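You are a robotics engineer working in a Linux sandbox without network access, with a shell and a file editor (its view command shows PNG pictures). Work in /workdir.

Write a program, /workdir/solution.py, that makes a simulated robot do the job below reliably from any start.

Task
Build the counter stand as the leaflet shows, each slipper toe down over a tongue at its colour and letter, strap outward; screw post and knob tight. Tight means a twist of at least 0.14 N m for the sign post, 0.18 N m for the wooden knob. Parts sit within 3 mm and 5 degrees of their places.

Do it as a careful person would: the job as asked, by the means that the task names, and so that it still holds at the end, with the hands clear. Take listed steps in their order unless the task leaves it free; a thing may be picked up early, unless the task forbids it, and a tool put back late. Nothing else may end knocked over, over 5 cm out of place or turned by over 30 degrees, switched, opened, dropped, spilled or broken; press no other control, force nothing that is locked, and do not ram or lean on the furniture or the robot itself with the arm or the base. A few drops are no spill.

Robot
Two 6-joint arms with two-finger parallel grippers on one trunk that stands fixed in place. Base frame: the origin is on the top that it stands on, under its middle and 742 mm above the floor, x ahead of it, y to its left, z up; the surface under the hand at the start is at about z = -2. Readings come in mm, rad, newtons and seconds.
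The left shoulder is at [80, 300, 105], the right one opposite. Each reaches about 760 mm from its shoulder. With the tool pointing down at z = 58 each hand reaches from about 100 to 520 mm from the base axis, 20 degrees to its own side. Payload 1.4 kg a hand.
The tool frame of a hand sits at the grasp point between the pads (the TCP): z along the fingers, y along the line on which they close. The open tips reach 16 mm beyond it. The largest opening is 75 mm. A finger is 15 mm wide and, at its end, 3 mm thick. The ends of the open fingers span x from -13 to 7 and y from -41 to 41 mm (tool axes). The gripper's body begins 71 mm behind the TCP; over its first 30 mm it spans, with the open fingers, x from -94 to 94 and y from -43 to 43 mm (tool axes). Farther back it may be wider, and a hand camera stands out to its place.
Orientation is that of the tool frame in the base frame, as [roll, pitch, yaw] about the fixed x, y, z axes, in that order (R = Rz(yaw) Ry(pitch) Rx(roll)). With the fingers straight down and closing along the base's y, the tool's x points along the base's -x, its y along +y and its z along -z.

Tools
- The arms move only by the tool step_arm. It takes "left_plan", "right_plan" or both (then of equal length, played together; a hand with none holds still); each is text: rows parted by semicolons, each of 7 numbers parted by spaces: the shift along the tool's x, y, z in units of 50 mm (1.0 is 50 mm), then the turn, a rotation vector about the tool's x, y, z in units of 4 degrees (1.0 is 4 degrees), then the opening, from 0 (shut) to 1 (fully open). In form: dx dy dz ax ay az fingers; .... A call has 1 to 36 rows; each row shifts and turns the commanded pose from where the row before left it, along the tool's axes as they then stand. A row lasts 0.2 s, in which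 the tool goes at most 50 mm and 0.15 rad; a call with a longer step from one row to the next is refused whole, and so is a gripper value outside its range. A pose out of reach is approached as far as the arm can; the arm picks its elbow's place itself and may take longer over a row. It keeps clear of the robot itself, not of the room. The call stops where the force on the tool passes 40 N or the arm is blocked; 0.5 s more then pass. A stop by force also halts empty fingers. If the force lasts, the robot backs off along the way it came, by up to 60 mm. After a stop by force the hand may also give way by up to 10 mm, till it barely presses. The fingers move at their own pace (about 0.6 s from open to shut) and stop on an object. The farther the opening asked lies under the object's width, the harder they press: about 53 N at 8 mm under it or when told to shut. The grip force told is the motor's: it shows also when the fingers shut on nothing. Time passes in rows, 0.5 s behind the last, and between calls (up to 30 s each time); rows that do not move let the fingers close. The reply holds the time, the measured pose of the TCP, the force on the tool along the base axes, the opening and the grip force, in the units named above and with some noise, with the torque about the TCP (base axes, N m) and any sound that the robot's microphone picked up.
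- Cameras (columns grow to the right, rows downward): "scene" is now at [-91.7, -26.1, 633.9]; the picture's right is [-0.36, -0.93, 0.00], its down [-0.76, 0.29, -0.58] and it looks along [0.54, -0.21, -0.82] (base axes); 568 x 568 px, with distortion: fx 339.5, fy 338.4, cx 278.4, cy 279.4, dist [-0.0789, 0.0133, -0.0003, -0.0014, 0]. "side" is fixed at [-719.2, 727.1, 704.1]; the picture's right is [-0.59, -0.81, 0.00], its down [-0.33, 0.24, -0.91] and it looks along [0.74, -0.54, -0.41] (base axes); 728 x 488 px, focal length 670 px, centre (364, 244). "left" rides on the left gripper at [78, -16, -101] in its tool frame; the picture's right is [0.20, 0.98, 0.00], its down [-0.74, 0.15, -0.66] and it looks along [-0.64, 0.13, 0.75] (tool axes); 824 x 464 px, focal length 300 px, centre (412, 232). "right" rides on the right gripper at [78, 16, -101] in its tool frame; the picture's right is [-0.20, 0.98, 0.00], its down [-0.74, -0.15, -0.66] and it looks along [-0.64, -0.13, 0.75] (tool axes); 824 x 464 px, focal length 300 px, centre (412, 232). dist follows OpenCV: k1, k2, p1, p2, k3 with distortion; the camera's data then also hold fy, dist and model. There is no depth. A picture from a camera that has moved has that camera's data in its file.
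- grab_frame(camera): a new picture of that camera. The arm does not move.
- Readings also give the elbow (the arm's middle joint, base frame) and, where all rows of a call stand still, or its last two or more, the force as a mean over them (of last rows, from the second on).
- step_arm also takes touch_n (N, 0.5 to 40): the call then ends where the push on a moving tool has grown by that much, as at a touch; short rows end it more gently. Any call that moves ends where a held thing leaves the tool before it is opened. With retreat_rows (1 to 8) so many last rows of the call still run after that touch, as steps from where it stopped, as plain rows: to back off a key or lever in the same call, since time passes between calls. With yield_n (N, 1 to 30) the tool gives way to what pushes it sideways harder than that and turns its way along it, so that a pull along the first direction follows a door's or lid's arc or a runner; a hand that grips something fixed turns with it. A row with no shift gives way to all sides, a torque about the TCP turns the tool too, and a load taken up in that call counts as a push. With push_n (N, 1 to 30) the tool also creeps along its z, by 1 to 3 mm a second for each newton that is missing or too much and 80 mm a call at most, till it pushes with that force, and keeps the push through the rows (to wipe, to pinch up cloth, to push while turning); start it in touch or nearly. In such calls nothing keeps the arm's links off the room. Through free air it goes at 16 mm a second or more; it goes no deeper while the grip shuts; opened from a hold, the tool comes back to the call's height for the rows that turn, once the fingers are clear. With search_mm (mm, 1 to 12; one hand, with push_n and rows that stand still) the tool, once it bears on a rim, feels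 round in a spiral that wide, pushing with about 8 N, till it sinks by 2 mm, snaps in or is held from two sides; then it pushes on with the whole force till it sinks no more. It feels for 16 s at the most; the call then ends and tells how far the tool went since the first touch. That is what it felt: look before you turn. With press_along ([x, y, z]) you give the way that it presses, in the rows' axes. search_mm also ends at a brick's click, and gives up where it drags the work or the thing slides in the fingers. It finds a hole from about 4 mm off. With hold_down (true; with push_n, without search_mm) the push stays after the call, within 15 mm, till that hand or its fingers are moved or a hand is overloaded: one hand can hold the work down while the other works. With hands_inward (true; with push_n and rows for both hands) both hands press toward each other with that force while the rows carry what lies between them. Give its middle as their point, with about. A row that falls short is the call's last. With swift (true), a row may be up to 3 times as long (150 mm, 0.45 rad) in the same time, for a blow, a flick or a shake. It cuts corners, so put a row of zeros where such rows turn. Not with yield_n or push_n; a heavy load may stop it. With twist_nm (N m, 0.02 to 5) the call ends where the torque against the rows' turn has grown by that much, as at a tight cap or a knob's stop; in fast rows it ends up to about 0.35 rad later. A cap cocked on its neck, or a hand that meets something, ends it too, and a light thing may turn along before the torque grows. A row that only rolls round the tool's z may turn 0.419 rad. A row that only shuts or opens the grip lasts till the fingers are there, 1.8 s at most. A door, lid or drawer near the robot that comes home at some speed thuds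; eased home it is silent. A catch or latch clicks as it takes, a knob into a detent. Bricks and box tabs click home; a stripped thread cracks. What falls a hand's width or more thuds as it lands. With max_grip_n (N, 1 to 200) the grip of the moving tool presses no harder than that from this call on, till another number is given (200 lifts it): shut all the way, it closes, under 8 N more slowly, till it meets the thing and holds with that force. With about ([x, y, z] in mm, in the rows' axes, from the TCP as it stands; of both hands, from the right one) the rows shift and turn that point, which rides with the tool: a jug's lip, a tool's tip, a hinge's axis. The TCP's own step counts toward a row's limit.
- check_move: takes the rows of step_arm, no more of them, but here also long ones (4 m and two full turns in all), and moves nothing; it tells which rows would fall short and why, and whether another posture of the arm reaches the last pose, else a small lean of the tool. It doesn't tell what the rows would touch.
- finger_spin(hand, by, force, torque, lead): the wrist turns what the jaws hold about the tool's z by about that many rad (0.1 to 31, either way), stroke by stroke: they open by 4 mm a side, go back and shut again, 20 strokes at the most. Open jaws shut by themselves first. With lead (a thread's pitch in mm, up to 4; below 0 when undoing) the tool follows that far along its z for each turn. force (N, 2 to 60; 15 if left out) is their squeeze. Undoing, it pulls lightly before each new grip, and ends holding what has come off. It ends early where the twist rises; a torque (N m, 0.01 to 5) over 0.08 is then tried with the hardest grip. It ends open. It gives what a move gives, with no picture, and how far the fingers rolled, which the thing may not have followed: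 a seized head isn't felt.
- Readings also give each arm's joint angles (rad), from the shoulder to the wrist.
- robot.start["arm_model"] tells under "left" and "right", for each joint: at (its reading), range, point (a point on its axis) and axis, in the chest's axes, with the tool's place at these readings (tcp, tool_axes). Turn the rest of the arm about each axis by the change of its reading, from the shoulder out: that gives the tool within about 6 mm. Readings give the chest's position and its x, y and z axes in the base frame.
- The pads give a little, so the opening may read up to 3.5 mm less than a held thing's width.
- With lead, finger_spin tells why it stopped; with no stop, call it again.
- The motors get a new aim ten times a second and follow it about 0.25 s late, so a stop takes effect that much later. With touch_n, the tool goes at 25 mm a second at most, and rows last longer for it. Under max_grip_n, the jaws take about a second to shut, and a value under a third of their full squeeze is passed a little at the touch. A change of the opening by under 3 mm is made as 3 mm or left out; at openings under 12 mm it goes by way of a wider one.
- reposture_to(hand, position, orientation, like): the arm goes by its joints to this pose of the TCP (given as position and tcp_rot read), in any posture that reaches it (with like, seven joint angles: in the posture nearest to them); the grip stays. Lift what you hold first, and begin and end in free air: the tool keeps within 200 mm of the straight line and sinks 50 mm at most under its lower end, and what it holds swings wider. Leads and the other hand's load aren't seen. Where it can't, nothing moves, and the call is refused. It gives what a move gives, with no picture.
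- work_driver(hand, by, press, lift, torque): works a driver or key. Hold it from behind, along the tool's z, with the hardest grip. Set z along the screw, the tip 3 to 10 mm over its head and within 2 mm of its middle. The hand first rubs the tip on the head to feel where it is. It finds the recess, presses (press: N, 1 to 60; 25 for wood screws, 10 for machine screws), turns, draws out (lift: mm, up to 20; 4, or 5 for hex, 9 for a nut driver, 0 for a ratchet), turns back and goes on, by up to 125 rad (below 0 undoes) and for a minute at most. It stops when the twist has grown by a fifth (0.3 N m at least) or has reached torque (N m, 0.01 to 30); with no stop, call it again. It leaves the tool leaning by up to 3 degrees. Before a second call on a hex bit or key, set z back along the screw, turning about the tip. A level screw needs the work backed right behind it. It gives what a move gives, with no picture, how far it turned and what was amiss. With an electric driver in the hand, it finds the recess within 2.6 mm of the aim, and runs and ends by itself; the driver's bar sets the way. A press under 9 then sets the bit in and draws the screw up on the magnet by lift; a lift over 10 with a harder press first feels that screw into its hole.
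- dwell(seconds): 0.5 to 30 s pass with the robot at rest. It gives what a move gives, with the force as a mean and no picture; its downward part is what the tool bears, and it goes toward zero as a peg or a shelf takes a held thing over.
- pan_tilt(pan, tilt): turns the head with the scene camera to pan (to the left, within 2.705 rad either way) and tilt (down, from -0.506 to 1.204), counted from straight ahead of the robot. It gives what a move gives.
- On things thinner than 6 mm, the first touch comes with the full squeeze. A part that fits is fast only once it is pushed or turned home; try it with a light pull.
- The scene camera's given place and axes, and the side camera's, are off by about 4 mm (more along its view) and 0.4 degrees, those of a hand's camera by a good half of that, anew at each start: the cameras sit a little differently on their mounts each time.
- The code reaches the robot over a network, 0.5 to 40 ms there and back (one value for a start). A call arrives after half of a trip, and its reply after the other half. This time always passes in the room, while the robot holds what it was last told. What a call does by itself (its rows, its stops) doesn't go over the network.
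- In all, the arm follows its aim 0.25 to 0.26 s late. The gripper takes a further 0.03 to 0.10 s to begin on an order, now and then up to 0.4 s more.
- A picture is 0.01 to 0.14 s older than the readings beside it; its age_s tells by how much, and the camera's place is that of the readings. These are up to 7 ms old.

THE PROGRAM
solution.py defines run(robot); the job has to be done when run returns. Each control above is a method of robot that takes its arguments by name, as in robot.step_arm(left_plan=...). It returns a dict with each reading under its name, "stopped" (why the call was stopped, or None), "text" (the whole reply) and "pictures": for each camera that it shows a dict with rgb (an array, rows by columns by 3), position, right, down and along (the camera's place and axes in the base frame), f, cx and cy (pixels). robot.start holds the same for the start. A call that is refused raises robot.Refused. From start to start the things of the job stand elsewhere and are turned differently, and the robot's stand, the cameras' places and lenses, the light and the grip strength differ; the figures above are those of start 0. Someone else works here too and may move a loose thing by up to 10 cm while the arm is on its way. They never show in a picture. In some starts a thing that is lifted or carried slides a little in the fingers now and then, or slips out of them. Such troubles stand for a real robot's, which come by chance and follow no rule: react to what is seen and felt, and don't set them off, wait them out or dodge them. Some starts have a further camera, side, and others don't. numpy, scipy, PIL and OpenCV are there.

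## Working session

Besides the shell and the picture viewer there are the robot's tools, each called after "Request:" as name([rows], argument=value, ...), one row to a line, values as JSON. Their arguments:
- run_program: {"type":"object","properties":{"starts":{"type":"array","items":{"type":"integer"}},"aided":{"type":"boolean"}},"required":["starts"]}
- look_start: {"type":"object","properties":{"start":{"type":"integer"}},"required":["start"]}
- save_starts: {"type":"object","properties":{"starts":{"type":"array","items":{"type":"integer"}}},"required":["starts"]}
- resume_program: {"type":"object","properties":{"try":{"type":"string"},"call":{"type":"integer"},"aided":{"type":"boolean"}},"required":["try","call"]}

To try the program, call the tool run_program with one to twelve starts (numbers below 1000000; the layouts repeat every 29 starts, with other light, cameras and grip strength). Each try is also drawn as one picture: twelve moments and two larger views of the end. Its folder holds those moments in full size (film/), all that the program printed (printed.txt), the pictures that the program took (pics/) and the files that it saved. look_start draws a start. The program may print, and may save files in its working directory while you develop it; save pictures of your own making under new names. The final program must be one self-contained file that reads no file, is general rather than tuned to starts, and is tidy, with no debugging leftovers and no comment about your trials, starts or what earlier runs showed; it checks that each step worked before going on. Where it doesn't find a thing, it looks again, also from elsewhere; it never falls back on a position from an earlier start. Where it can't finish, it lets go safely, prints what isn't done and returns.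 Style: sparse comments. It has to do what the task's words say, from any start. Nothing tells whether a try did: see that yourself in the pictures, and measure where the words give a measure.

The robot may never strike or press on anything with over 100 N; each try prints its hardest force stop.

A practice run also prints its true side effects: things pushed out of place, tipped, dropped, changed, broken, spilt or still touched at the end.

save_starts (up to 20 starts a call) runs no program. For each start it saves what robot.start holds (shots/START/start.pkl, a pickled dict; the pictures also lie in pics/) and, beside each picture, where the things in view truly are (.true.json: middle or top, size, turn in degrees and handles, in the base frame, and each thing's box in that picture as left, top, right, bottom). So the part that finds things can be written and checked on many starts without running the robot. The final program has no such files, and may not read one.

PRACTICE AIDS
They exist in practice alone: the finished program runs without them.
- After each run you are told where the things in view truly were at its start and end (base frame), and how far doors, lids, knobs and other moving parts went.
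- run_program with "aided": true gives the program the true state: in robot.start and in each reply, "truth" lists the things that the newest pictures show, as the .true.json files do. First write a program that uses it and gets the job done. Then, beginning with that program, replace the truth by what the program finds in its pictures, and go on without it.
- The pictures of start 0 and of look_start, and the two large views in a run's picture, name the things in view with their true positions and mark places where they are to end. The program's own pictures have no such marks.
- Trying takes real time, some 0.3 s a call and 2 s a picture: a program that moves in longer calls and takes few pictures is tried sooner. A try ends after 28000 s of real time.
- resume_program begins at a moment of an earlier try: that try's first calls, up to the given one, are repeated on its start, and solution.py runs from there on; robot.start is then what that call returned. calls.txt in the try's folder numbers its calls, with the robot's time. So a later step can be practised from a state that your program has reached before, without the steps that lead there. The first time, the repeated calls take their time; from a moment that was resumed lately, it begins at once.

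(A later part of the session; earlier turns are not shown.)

```bash
cd /workdir/dev; cat job.py
```

```text
# The leaflet's steps.

class Job(Carrier):
    def __init__(self, rig):
        super().__init__(rig)
        self.tongues, self.slippers = {}, {}

    def stand(self, k=0, r=0.0, z=0.0, turn=0.0):
        return self.rig.cal.base() @ pose(rz((60 * k + turn) * DEG), polar(60 * k * DEG) * r + z * UP)

    def hover(self, thing, goals, lo, hi, target=None):
        """Hold the thing over one of the goals with both cameras on it; lo and hi bound the part of it that matters."""
        third = (hi[2] - lo[2]) / 3 * UP
        points = np.vstack([corners(lo, hi), corners(lo + third, hi - third)])
        for attempt in range(4):
            goal, way = self.bring(thing, goals)
            arm, backdrops, place = thing.hand, len(self.rig.backdrops), goal.T
            low = place @ inv(thing.grip)
            q = arm.chain.ik(np.array([shifted(low, goal.rise * UP), low, backed(low, way, 50)]))[0]
            self.travel(arm, q[0])
            self.watch(arm, at(thing.place, points), [thing.name, target and target.name], q)
            if target:
                self.rig.loosen(target, np.multiply(target.play[0], [0.6, 0.6, 0.1, 0.6, 0.4, 0.4]), target.play[1])
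            self.check_held(thing, beside=target)
            if attempt < 2 and (len(self.rig.backdrops) > backdrops or apart(goal.T, place)[0] > 15):
                continue
            if self.place_costs(arm, thing, inv(thing.grip)[None], np.array([thing.width]), [goal], 2)[0][0, 0] < 20:
                return goal, way
        raise Trouble("the %s keeps shifting in the fingers" % thing.name)

    def move(self, thing, poses, pace):
        thing.hand.trace([T @ inv(thing.grip) for T in poses], pace)

    def mount(self, thing, T):
        """Measure where a part has come to rest on the stand."""
        thing.T, thing.mounted, thing.lost = T, True, False
        self.rig.loosen(thing, *thing.play)
        seen = self.rig.observe(self.rig.arms, thing)[0] or self.measure(thing, *thing.play)
        if not (seen or isinstance(thing, Sign) and self.find_turn(thing, T)):
            thing.mounted, thing.lost, thing.home = False, True, None
            raise Trouble("the %s did not stay in its place" % thing.name)
        note("MOUNTED", thing.name, untwist(inv(T) @ thing.T) * [1, 1, 1, 57, 57, 57])

    def set_tongue(self, k):
        goals = [self.goal(self.stand(k, SLOT_R, -17, turn), 38) for turn in (90, -90)]
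        rack = self.rig.things["rack"]
        if k not in self.tongues or self.tongues[k] in rack.seats:
            self.tongues[k] = min(rack.seats, key=lambda tongue: self.pick_costs(tongue, goals)[0].min())
        if not self.tongues[k].mounted:
            self.insert(self.tongues[k], goals)
        self.rig.free_slots.remove(k)

    def insert(self, tongue, goals):
        for attempt in range(10):
            if attempt % 2 == 0:
                goal, way = self.hover(tongue, goals, [-18, 0, -18], [18, 0, 50])
                arm, tongue.home = tongue.hand, shifted(goal.T, -5 * UP)
            mouth = shifted(goal.T, 17 * UP)
            self.move(tongue, [shifted(mouth, 9 * UP)], 5)
            arm.learn()
            self.check_held(tongue, STEADY)
            self.slot_in(tongue, shifted(goal.T, 17 * UP), attempt)
            note("slot", attempt, offset(tongue, mouth))
            if offset(tongue, mouth)[2] < -6 and abs(offset(tongue, mouth)[0]) < 4 + attempt / 2:
                self.move(tongue, [shifted(mouth, -22 * UP)], 3)
                if offset(tongue, mouth)[2] < -13:
                    break
            arm.line(shifted(arm.T, (8 - offset(tongue, mouth)[2]) * UP), 4)
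            if attempt % 2:
                self.shun(arm.other, tongue)
        else:
            raise Trouble("the %s does not go into its slot" % tongue.name)
        self.release(tongue, way)
        self.mount(tongue, shifted(goal.T, -5 * UP))

    def feel(self, thing, way, sides, attempt, within):
        """Lead the thing by way(side, size), a list of poses with the force to bear at each, as far as there is room."""
        arm = thing.hand
        space = arm.space(hand_balls(arm.gap))

        def fits(stages):
            q, room = arm.chain.ik(np.array([T for T, _ in stages]) @ inv(thing.grip))
            return room.min() > 0 and space.clearance(q, 10).min() > 4

        for size in (1, 0.6, 0.25, 0):
            options = [way(side, size) for side in sides if not size or fits(way(side, size))]
            if options:
                poses, forces = zip(*options[attempt % len(options)])
                note("feel", size, len(options))
                self.move(thing, [shifted(poses[0], 4 * UP)], 7)
                trim = arm.settle(poses[0] @ inv(thing.grip), within, thing.grip[:3, 3], 4)
                return arm.trace([T @ inv(thing.grip) for T in poses[1:]], 2.2, forces[1:], thing.grip[:3, 3], trim)

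    def slot_in(self, tongue, mouth, attempt):
        """Drag one corner across the slot till it drops in, slide it to the slot's end and set the tongue upright."""
        stages = ((-5, -2.3, 4, 8, 10, 0, 0, 0), (-5, -2.3, 0, 8, 10, 0, 0, 0), (-5, -2.3, -1, 8, 10, 0, 0, 1),
                  (-4, 0, -2, 8, 8, 0, 2, 1), (0, 0, -4, 8, 0, 2, 0.5, 1), (0, 0, -5, 0, 0, 1.5, 0, 1.5),
                  (0, 0, -11, 0, 0, 0, 0, 1.5))

        def way(side, size):
            u, v = side
            corner = np.array([18 * u, 2 * v, 0])
            return [(mouth @ pose(ry(tilt * u * size * DEG) @ rx(-lean * v * size * DEG), corner + [x * u, y * v, z])
                     @ pose(p=-corner), mouth[:3, :3] @ np.multiply(force, [u * size, v * size, -1]))
                    for x, y, z, tilt, lean, *force in stages]

        self.feel(tongue, way, ((1, 1), (-1, -1), (1, -1), (-1, 1)), attempt, 2)

    def set_slipper(self, k):
        if k not in self.slippers:
            colour = PLACES[k][0]
            pair = [t for t in self.rig.things.values() if isinstance(t, Slipper) and t.colour == colour]
            for slipper, side in zip(sorted(pair, key=lambda t: t.rightness), "LR"):
                self.slippers[PLACES.index((colour, side))] = slipper
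                slipper.rightness = 99 if side == "R" else -99
                slipper.wear(side)
        if not self.slippers[k].mounted:
            self.hang(self.slippers[k], k)
        for _ in range(3):
            if abs(self.askew(k)) < 5 or not self.straighten(k):
                break

    def hanging(self, k, height, sideways=0.0, outward=0.0):
        """The axes of a slipper over tongue k, at its toe, when it leans toward its little toe and outward."""
        lean = rx(sideways * DEG * (1 if PLACES[k][1] == "R" else -1)) @ ry(outward * DEG)
        return self.stand(k, SLOT_R, height) @ pose(lean @ axes([1, 0, 0], -UP))

    def hang(self, slipper, k):
        tongue = self.tongues[k]
        goals = [self.goal(self.hanging(k, early) @ pose(p=[0, -82, -20]), 114 - early, early / 10)
                 for early in (0, 15, 30, 45, 57)]
        goal, way = self.hover(slipper, goals, [-25, 20, 10], [25, 125, 25], tongue)
        arm = slipper.hand
        if slipper.width > 30 and arm.gap < 0.8 * slipper.width:
            arm.grip(5.5)

        def over(height, gap, *lean):
            tip = at(tongue.T, [0, 0, 122]) - self.stand(k, SLOT_R, 100)[:3, 3]
            toe = shifted(self.hanging(k, height, *lean), tip * np.clip(height / 70, 0, 1))
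            return toe @ pose(p=-at(slipper.strain, [0, 82, gap]))

        slipper.home = self.poised(k)
        for attempt in range(5):
            self.move(slipper, [over(110, 25)], 4)
            arm.learn()
            self.check_held(slipper, STEADY, tongue)
            self.move(slipper, [over(103, 25 + attempt), over(91, 25 + attempt), over(83, 18.5 - attempt), over(58, 19.5)], 2.5)
            note("threading", offset(slipper, over(58, 19.5)), arm.force)
            self.check_held(slipper, STEADY, tongue)
            miss = at(inv(over(58, 19.5)), at(slipper.place, [0, 57, 20])) - [0, 57, 20]
            note("threaded", miss)
            if miss[1] > -8 and abs(miss[2]) < 7:
                break
            arm.line(shifted(arm.T, (50 + miss[1]) * UP), 5)
        else:
            raise Trouble("the %s does not go over its tongue" % slipper.name)
        self.move(slipper, [over((172 - goal.rise) / 2, 20)], 4)
        self.poise(slipper, k, way, 112 - goal.rise)

    def poised(self, k, height=0.0, share=1.0, sideways=0.0):
        """Balanced on its toe and leaning lightly on the tongue, a slipper does not tip sideways."""
        return self.hanging(k, height, sideways - 1.4, 4.2 * share) @ pose(p=[0, -82, -18.5])

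    def poise(self, slipper, k, way, height, sideways=0.0):
        ends = np.array([self.poised(k, height, share, sideways) for share in (1, 0.7, 0.4, 0)])
        costs = price(slipper.hand, slipper, ends @ inv(slipper.grip), np.full(len(ends), slipper.width), 0, 2)[0]
        end = ends[np.argmax(np.r_[np.isfinite(costs[:-1]), True])]
        self.move(slipper, [shifted(end, 4 * UP), end], 3)
        note("lowered", slipper.width, slipper.hand.gap, lie(self, k, slipper.place))
        self.release(slipper, way)
        self.mount(slipper, self.poised(k))
        note("REST", k, lie(self, k, slipper.T), " true", truek(self, k))

    def askew(self, k):
        """How far the slipper has tipped toward its little toe."""
        return at(inv(self.poised(k)) @ self.slippers[k].T, [0, 0, 15])[0] * (1 if PLACES[k][1] == "R" else -1)

    def tipped(self, k):
        return self.slippers[k].T[2, 2] > 4 * DEG or not -6.5 < self.askew(k) < 9.5

    def straighten(self, k):
        """Take the slipper by its heel and poise it anew; tells whether a hand can get there."""
        slipper = self.slippers[k]
        heel = (slipper.grasps[:, 1, 3] < -10) & (slipper.costs < 1)
        grasps, widths = slipper.grasps[heel], slipper.widths[heel]
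        choice = self.regrasp(slipper, [slipper.T, self.poised(k, 4), self.poised(k, -2)], grasps, widths, 2.0 * (widths < 30))
        if choice:
            arm, g, (way, *_, back) = choice
            note("RETAKE", arm.name, slipper.trim, widths[g], self.askew(k))
            self.mount(slipper, slipper.T)
            if self.close_on(arm, slipper.T @ grasps[g], way, widths[g], slipper):
                self.attach(slipper, arm, widths[g], slipper.T)
                self.rig.loosen(slipper, LOOSE)
                self.rig.observe(self.rig.arms, slipper)
                self.poise(slipper, k, back, -2, slipper.trim)
                if abs(self.askew(k)) > 5:
                    slipper.trim -= 1.4 * np.sign(self.askew(k))
        return bool(choice)

    def fingertip(self, thing, path):
        """The arm, its poses and the corner of its shut fingers best suited to follow a path over the top of the thing."""
        n, options = 15000, []
        R = Rot.from_euler("ZYZ", self.rig.rng.uniform([0, 115, 0], [360, 180, 360], (n, 3)) * DEG).as_matrix()
        tips, W = FINGERTIPS[(R[:, 2] @ FINGERTIPS.T).argmin(1)], np.tile(np.eye(4), (len(path), n, 1, 1))
        W[..., :3, :3], W[..., :3, 3] = R, path[:, None] - np.einsum("nij,nj->ni", R, tips)
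        for arm in self.rig.arms:
            (q, room), space = arm.chain.ik(W), arm.space(hand_balls(0, 14), [thing.name], True)
            clear = np.where((room.min(0) > 0.03) & (tips[:, 2] > 0), 25.0, 0)
            for postures in q:
                if clear.max() > 8:
                    clear[clear > 8] = np.minimum(clear[clear > 8], space.clearance(postures[clear > 8], 25))
            options += [(25 / (clear[i] - 5) + 0.2 / (room[:, i].min() + 0.03) + 2 * R[i, 2, 2], arm, W[:, i], tips[i])
                        for i in np.flatnonzero(clear > 8)]
        return min(options, key=lambda option: option[0], default=())[1:]

    def steer(self, k):
        """Lead the heel past the middle with a fingertip on top of it, so that the tongue pries the toe back, and return."""
        slipper, across, toe = self.slippers[k], self.stand(k)[:3, 1], [0, 80, 10]
        crept = 0.45 * ((at(slipper.T, toe) - at(self.poised(k), toe)) @ across) * across
        start, end = at(slipper.T, slipper.heel), at(self.poised(k, -1, 1.5), slipper.heel) + crept
        for share in (1, 0.5, 0):
            past = at(self.poised(k, -1, 1, -8 * share * np.sign(self.askew(k))), slipper.heel) + (1 - share) * crept
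            choice = self.fingertip(slipper, np.array([start + 16 * UP, start, past, end, end + 16 * UP]))
            if choice:
                break
        else:
            return False
        arm, W, tip = choice
        note("ROCK", k, arm.name, share, W[0, :3, 2], tip, crept @ across)
        self.set_jaws(arm, 0)
        with suppress(Blocked):
            self.travel(arm, arm.chain.ik(W[0])[0])
            self.rig.sight_base(arm.look())
            arm.trace(W[[0, 1, 1]], 4, np.outer([0, 0, -2], UP), tip)
            arm.trace(W[1:3], 5, np.outer([-2, -2], UP), tip)
            arm.trace([arm.T, shifted(W[3], (past - at(arm.T, tip)) * [0.7, 0.7, 0])], 5, np.outer([-2, -2], UP), tip)
            self.rig.robot.grab_frame(camera="scene")  # DEV
            note("  led", self.stand(k)[:3, :3].T @ (at(arm.T, tip) - end), truek(self, k))
            arm.line(shifted(arm.T, 20 * UP), 4)
            self.rig.robot.grab_frame(camera="scene")  # DEV
            note("  left", truek(self, k))
            slipper.T = shifted(self.poised(k), crept)
            self.withdraw(arm)
            return True

    def find_lean(self, k):
        slipper = self.slippers[k]
        for view in self.views_of(slipper, 3, 170):
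            fits = [self.rig.fit(slipper, view, self.poised(k, -2, *lean), variance(*slipper.play), 8)
                    for lean in ((1.5, -8), (1.5, 0), (1.5, 10), (-1, 0), (-3, 0))]
            fit = max(fits, key=lambda fit: fit.met)
            note("lean?", k, fit.met, fit.share, lie(self, k, fit.T), " true", truek(self, k))
            if fit.met > 60 and fit.share > 0.75:
                slipper.T = fit.T
                return
        self.mount(slipper, slipper.T)

    def straighten_all(self):
        """Work on the post jogs the base, and a slipper that tips sideways tilts its tongue in the slot."""
        for k in range(6):
            if not self.slippers[k].mounted:
                self.hang(self.slippers[k], k)
        for k in range(6):
            self.find_lean(k)
        for _ in range(5):
            moved = [k for k in filter(self.tipped, range(6)) if self.straighten(k) or self.steer(k)]
            for k in sorted({(k + step) % 6 for k in moved for step in (-1, 0, 1)}):
                self.find_lean(k)
            if not moved:
                break
        for k in filter(self.tipped, range(6)):
            print("The slipper at %s %s still leans." % PLACES[k])

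    def regrasp(self, thing, stages, grasps, widths, costs):
        """Bring up the hand best suited to lead a mounted thing through the stages; gives it, its grasp and its ways."""
< truncated lines 276-301 >
...        along = unit(cross(thing.hand.T[:3, 1], UP))
                aside, size = aside + 1.4 * (aside @ along) * along, 0.35 * size
            tip, D = shifted(goal.T, top * UP + aside), rz(side * DEG)
            return [(tip @ pose(D @ ry(tilt * size * DEG) @ D.T, D @ [x * size, 0, z]),
                     tip[:3, :3] @ D @ [-pull * size, 0, -push]) for x, z, tilt, pull, push in stages]

        for attempt in range(12):
            self.move(thing, [shifted(goal.T, (top + 8) * UP)], 4)
            thing.hand.learn()
            self.check_held(thing, STEADY, target)
            self.feel(thing, way, (0, 180, 90, 270), attempt, 0.8)
            note("seat", attempt, offset(thing, goal.T) - top * UP, thing.hand.force)
            if offset(thing, goal.T)[2] < top - depth + 0.5:
                self.check_held(thing, STEADY, target)
                note("seated?", offset(thing, goal.T) - top * UP)
                if offset(thing, goal.T)[2] < top - depth and np.hypot(*offset(thing, goal.T)[:2]) < 1.2 * depth:
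                    return
        self.shun(thing.hand.other, thing)
        raise Trouble("the %s does not go onto its pin" % thing.name)

    def arc(self, arm, thing, A, G, gap, widest=True):
        """The widest or the nearest range of turns about the axis of A through which the arm can carry the grasp G."""
        angles = np.arange(-360, 361, 6) * DEG
        turns = np.tile(np.eye(4), (len(angles), 1, 1))
        turns[:, :3, :3] = spin(2, angles)
        q, room = arm.chain.ik(A @ turns @ G)
        ok = room > (0.12 if widest else 0.03)
        if ok.any():
            ok[ok] = arm.space(hand_balls(gap, 9), [thing.name], True).clearance(q[ok], 14) > (12 if widest else 9)
        runs, count = ndimage.label(ok)
        spans = [angles[runs == k + 1] for k in range(count)]
        span = max(spans, key=lambda a: len(a) if widest else -np.abs(a).min(), default=[0.0])
        return span[-1], span[0]

    def swing(self, arm, A, G, to, pace=0.135, **options):
        """Carry the grasp round the axis of A to that angle; tells why it stopped, and the angle reached."""
        def angle():
            return arm.turned + wrap(heading((inv(A) @ arm.T @ inv(G))[:3, 0]) - arm.turned)

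        start = angle()
        shares = eased(abs(to - start), pace, 5 if options else 2)
        stop = arm.through([A @ pose(rz(start + (to - start) * s)) @ G for s in shares], **options)
        arm.turned = (start + to) / 2
        arm.turned = angle()
        return stop, arm.turned

    def make_room(self, arm, A, G, hi, lo):
        self.give_way(arm, arm.chain.ik(np.array([A @ pose(rz(a)) @ G for a in np.linspace(hi, lo, 12)]))[0], 30)

    def goals(self, thing):
        if isinstance(thing, Sign):
            return [self.goal(self.stand(z=192, turn=a), 76, 0 if a % 180 == 0 else 1.5) for a in range(0, 360, 30)]
        z = 6 if isinstance(thing, Post) else 248
        return [self.goal(self.stand(z=z, turn=a), 22, twist=70 * DEG) for a in range(0, 360, 15)]

    def start_thread(self, thing, depth, target=None):
        """Set the thing on its threaded pin, which enters it by depth, and turn it till it holds."""
        low, high = (-110, 28) if target else (-10, 110)
        goal, way = self.hover(thing, self.goals(thing), [-13, -13, low], [13, 13, high], target)
        arm = thing.hand
        for _ in range(4):
            self.seat(thing, goal, depth, 0.55 * depth, target)
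            A, G = shifted(goal.T, -2 * UP), inv(thing.grip)
            lo = max(self.arc(arm, thing, shifted(goal.T, z * UP), G, thing.width + 12, False)[1] for z in (0, 8))
            lo = min(lo, -24 * DEG)
            self.make_room(arm, A, G, 0, lo)
            arm.turned, thing.mounted = 0, True
            self.swing(arm, A, G, lo, 0.1)
            before = offset(thing, goal.T)[2]
            note("swung")
            arm.line(shifted(arm.T, 6.5 * UP), 2)
            thing.mounted = offset(thing, goal.T)[2] - before < 3
            note("thread", lo / DEG, before, offset(thing, goal.T)[2] - before, arm.force)
            if thing.mounted:
                arm.anchor()
                arm.let_go()
                arm.jaws(thing.width + 18)
                thing.T = shifted(goal.T, -0.5 * UP)
                self.rig.cal.shake_base(1)
                self.swing(arm, goal.T, G, 0)
                return self.withdraw(arm, way)
            self.swing(arm, shifted(goal.T, (depth + 4) * UP), G, 0, 0.1)
        raise Trouble("the thread of the %s does not catch" % thing.name)

    def wrench(self, thing, A, height):
        """The arm and grasp with the longest stroke round the thing, that stroke, and the angle and way to come in at.
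        A deep grasp is preferred, since it bears more torque."""
        options, width = [], thing.widths[0]
        for arm, depth, (G, _, _) in product(self.rig.arms, (9, 4), fan([0, 0, height], [0, 1, 0], -UP, thing.swings, width)):
            G = G @ pose(p=depth * UP)
            hi, lo = self.arc(arm, thing, A, G, width + 18)
            angles = np.linspace(hi, lo, 9)
            cost, ways = price(arm, thing, np.array([A @ pose(rz(a)) @ G for a in angles]), np.full(9, width + 8), 0)
            k = cost.argmin()
            options.append((cost[k] / 20 + (lo - hi) * (0.55 + depth / 20), arm, G, hi, lo, angles[k], ways[k]))
        best = min(options, key=lambda option: option[0])
        if best[0] > -20 * DEG:
            raise Trouble("no room to turn the %s" % thing.name)
        return best[1:]

    def screw(self, thing, home, height, torque, firm):
        """Run the thing down in quick strokes, tighten it slowly till it is firm, and try whether it stands the torque."""
        rig, gap = self.rig, thing.widths[0] + 18
        start = at(inv(self.stand()), thing.T[:3, 3])[2]
        arm, G, hi, lo, entry, way = self.wrench(thing, self.stand(z=home + 1), height)
        note("SCREW", arm.name, G[:3, 2], G[2, 0], hi / DEG, lo / DEG, entry / DEG, start)
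        A = self.stand(z=start)
        self.make_room(arm, A, G, hi, lo)
        self.set_jaws(arm, gap)
        arm.turned = entry
        self.approach(arm, A @ pose(rz(entry)) @ G, way)
        rig.loosen(thing, *thing.play)
        rig.observe([arm], thing)
        arm.line(self.stand(z=start) @ pose(rz(entry)) @ G, 10)

        def stroke(length, pace, limit):
            self.swing(arm, A, G, hi)
            arm.learn()
            arm.grip(200, 2)
            if abs(arm.gap - thing.widths[0]) > 6:
                raise Trouble("the fingers miss the %s" % thing.name)
            stop, reached = self.swing(arm, A, G, max(hi - length, lo), pace, twist_nm=limit)
            note("stroke", turns, limit, stop and stop[:17], (hi - reached) / DEG, arm.gap, arm.torque, arm.force)
            arm.jaws(gap)
            return "torque" in (stop or ""), hi - reached

        turns, tight = 0.0, False
        while not tight and turns < 10:
            A = self.stand(z=max(home, start - 1.25 * turns))
            stopped, angle = stroke(np.pi, 0.135, torque + 0.03)
            turns += max(angle, 1) / (2 * np.pi)
            if stopped:
                for limit in (firm, firm, torque + 0.05):
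                    stopped, angle = stroke(30 * DEG, 0.03, limit)
                tight = stopped and angle < 12 * DEG
        self.swing(arm, A, G, entry)
        self.withdraw(arm, way)
        rig.cal.shake_base(2)
        self.mount(thing, self.stand(z=home))
        if not tight or at(inv(self.stand()), thing.T[:3, 3])[2] > home + 2.5:
            raise Trouble("the %s does not get tight" % thing.name)

    def thread_sign(self, sign, post):
        goal, way = self.hover(sign, self.goals(sign), [-40, -10, -110], [40, 10, 50], post)
        sign.home = shifted(goal.T, -2 * UP)
        self.seat(sign, goal, 59, 3.5, post)
        for _ in range(8):
            z = offset(sign, goal.T)[2]
            note("sign down", offset(sign, goal.T), sign.hand.force)
            if z < 2:
                break
            rocking = [goal.T @ pose(rot(polar(a) * 1.5 * DEG * (a < 6)), max(z - 3.5 * a, -2) * UP)
                       for a in np.arange(1, 5) * np.pi / 2]
            self.move(sign, rocking, 3)
        self.release(sign, way)
        self.mount(sign, shifted(goal.T, -2 * UP))

    def find_turn(self, sign, T):
        """Until the knob is tight, a touch sets the sign spinning on the post."""
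        clues = [(view, self.evidence(view, sign)) for view in self.views_of(sign, 2)]
        sign.T = max((T @ pose(rz(a * DEG)) for a in range(-90, 90, 3)), key=lambda S: joint_agreement(sign, S, clues))
        return self.measure(sign, *sign.play)

    def skew(self, sign):
        return wrap(2 * heading((inv(self.stand()) @ sign.T)[:3, 0])) / 2

    def align_sign(self, sign, short=DEG):
        """Turn the sign to a little short of its place, since tightening the knob takes it along."""
        rig, slack = self.rig, 0.0
        for allowed in np.linspace(1.5, 3.2, 7) * DEG:
            off = self.skew(sign) - short
            note("sign off", off / DEG, slack / DEG)
            if abs(off) < allowed:
                return
            off += np.sign(off) * slack
            for share in (1, 0.5, 0.25):
                stages = [sign.T @ pose(rz(-off * share * s)) for s in (0, 0.5, 1)]
                choice = self.regrasp(sign, stages, sign.grasps, sign.widths, np.where(sign.widths > 30, np.inf, sign.costs))
                if choice:
                    break
            else:
                break
            arm, g, (way, _, back) = choice
            if np.linalg.norm(offset(sign, arm.other.T)) < 140:
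                arm.other.park()
            rig.observe([arm], sign)
            A, G = sign.T, sign.grasps[g]
            if self.close_on(arm, A @ G, way, 20, sign):
                arm.turned = 0
                sign.T = A @ pose(rz(self.swing(arm, A, G, -off * share, 0.06)[1]))
                arm.jaws(opening(20))
                self.withdraw(arm, back)
            self.mount(sign, sign.T)
            slack = np.clip(abs(off * share) - apart(A, sign.T)[1], 0, 6 * DEG)
        raise Trouble("the sign is not square to its place")

    def move_aside(self, thing):
        for _ in range(4):
            if thing.hand:
                self.put_down(thing, self.goals(thing))
            self.make_sure(thing)
            if self.prospect(thing, thing.T, [thing.costs] * 2) < MAKESHIFT + 5:
                return
            self.take(thing, self.goals(thing))

    def clear_way(self):
        """Move the sign and the knob now if the slippers on the stand would keep the hands from them."""
        for thing in (self.rig.things[name] for name in ("sign", "knob")):
            self.attempt(self.move_aside, (thing,))
            if thing.hand:
                self.put_down(thing)

    def set_post(self):
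        post = self.rig.things["post"]
        if not post.mounted:
            self.start_thread(post, 6)
        # Firmer than the knob, which would else turn the post on, and the sign with it.
        self.screw(post, 0, 174, 0.14, 0.35)

    def set_sign(self):
        sign = self.rig.things["sign"]
        if not sign.mounted:
            self.thread_sign(sign, self.rig.things["post"])
        self.align_sign(sign)

    def set_knob(self):
        knob, sign = self.rig.things["knob"], self.rig.things["sign"]
        if not knob.mounted:
            self.start_thread(knob, 3, sign)
        for attempt in range(3):
            if attempt:
                self.align_sign(sign, np.clip(-0.6 * self.skew(sign), 0, 3 * DEG))
            self.screw(knob, 240, 21, 0.18, 0.31)
            self.mount(sign, sign.T)
            if abs(self.skew(sign)) < (3.2 + 0.5 * attempt) * DEG:
                return
        raise Trouble("the sign turns with the knob")

    def check_sign(self):
        sign = self.rig.things["sign"]
        self.mount(sign, sign.T)
        note("SIGN AT END", self.skew(sign) / DEG)
        if abs(self.skew(sign)) > 4.5 * DEG:
            self.set_knob()

    def steps(self):
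        yield "looking over the table", self.survey, ()
        for k in sorted(range(6), key=lambda k: -self.stand(k, SLOT_R)[0, 3]):
            yield "the tongue at %s %s" % PLACES[k], self.set_tongue, (k,)
        yield "making room round the stand", self.clear_way, ()
        for k in sorted(range(6), key=lambda k: ((k // 2 + 1) % 3, -self.stand(k, SLOT_R)[0, 3])):
            yield "the slipper at %s %s" % PLACES[k], self.set_slipper, (k,)
        yield "the post", self.set_post, ()
        yield "the sign", self.set_sign, ()
        yield "the knob", self.set_knob, ()
        yield "setting the slippers straight", self.straighten_all, ()
        yield "a last look at the sign", self.check_sign, ()

    def recover(self):
        """Free the hands, and see where a part that has left them has got to."""
        for arm in self.rig.arms:
            if arm.held and arm.held.mounted:
                arm.let_go()
            self.get_clear(arm)
        for thing in self.loose():
            if thing.lost and thing.source is not None:
                last, source, thing.source = thing.T, thing.source, None
                if thing.home is not None and np.hypot(*(last - thing.home)[:2, 3]) < 15:
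                    with suppress(Trouble):
                        self.mount(thing, thing.home)
                elif np.hypot(*(last - source)[:2, 3]) < 15 and not thing.fallen:
                    thing.T, thing.lost = source, False
                    thing.lost = not self.measure(thing, [2, 2, 1, 1.5, 1.5, 3])
                if thing.lost:
                    below = [*at(last, thing.middle)[:2], self.level(thing, last[:3, 3]) + 20]
                    thing.T, thing.fallen = pose(thing.rests[-1][:3, :3], below) @ pose(p=-thing.middle), True

    def attempt(self, step, arguments):
        for k in range(8):
            try:
                if k:
                    self.recover()
                for arm in self.rig.arms:
                    if k in (2, 4, 6) and arm.held:
                        self.put_down(arm.held)
                return step(*arguments)
            except (Trouble, self.rig.robot.Refused) as trouble:
                note("TROUBLE", trouble)
                reason = str(trouble)
        return reason

    def clear_hands(self):
        with suppress(Trouble, self.rig.robot.Refused):
            self.recover()
        for arm in sorted(self.rig.arms, key=lambda arm: not arm.held):
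            with suppress(Trouble, self.rig.robot.Refused):
                if arm.held:
                    self.put_down(arm.held)
                arm.park()


def run(robot):
    job, reason = Job(Rig(robot)), None
    for name, step, arguments in job.steps():
        reason = reason or job.attempt(step, arguments)
        if reason:
            print("Not done:", name)
    job.clear_hands()
    print("Stopped: " + reason if reason else "The stand is built.")
```

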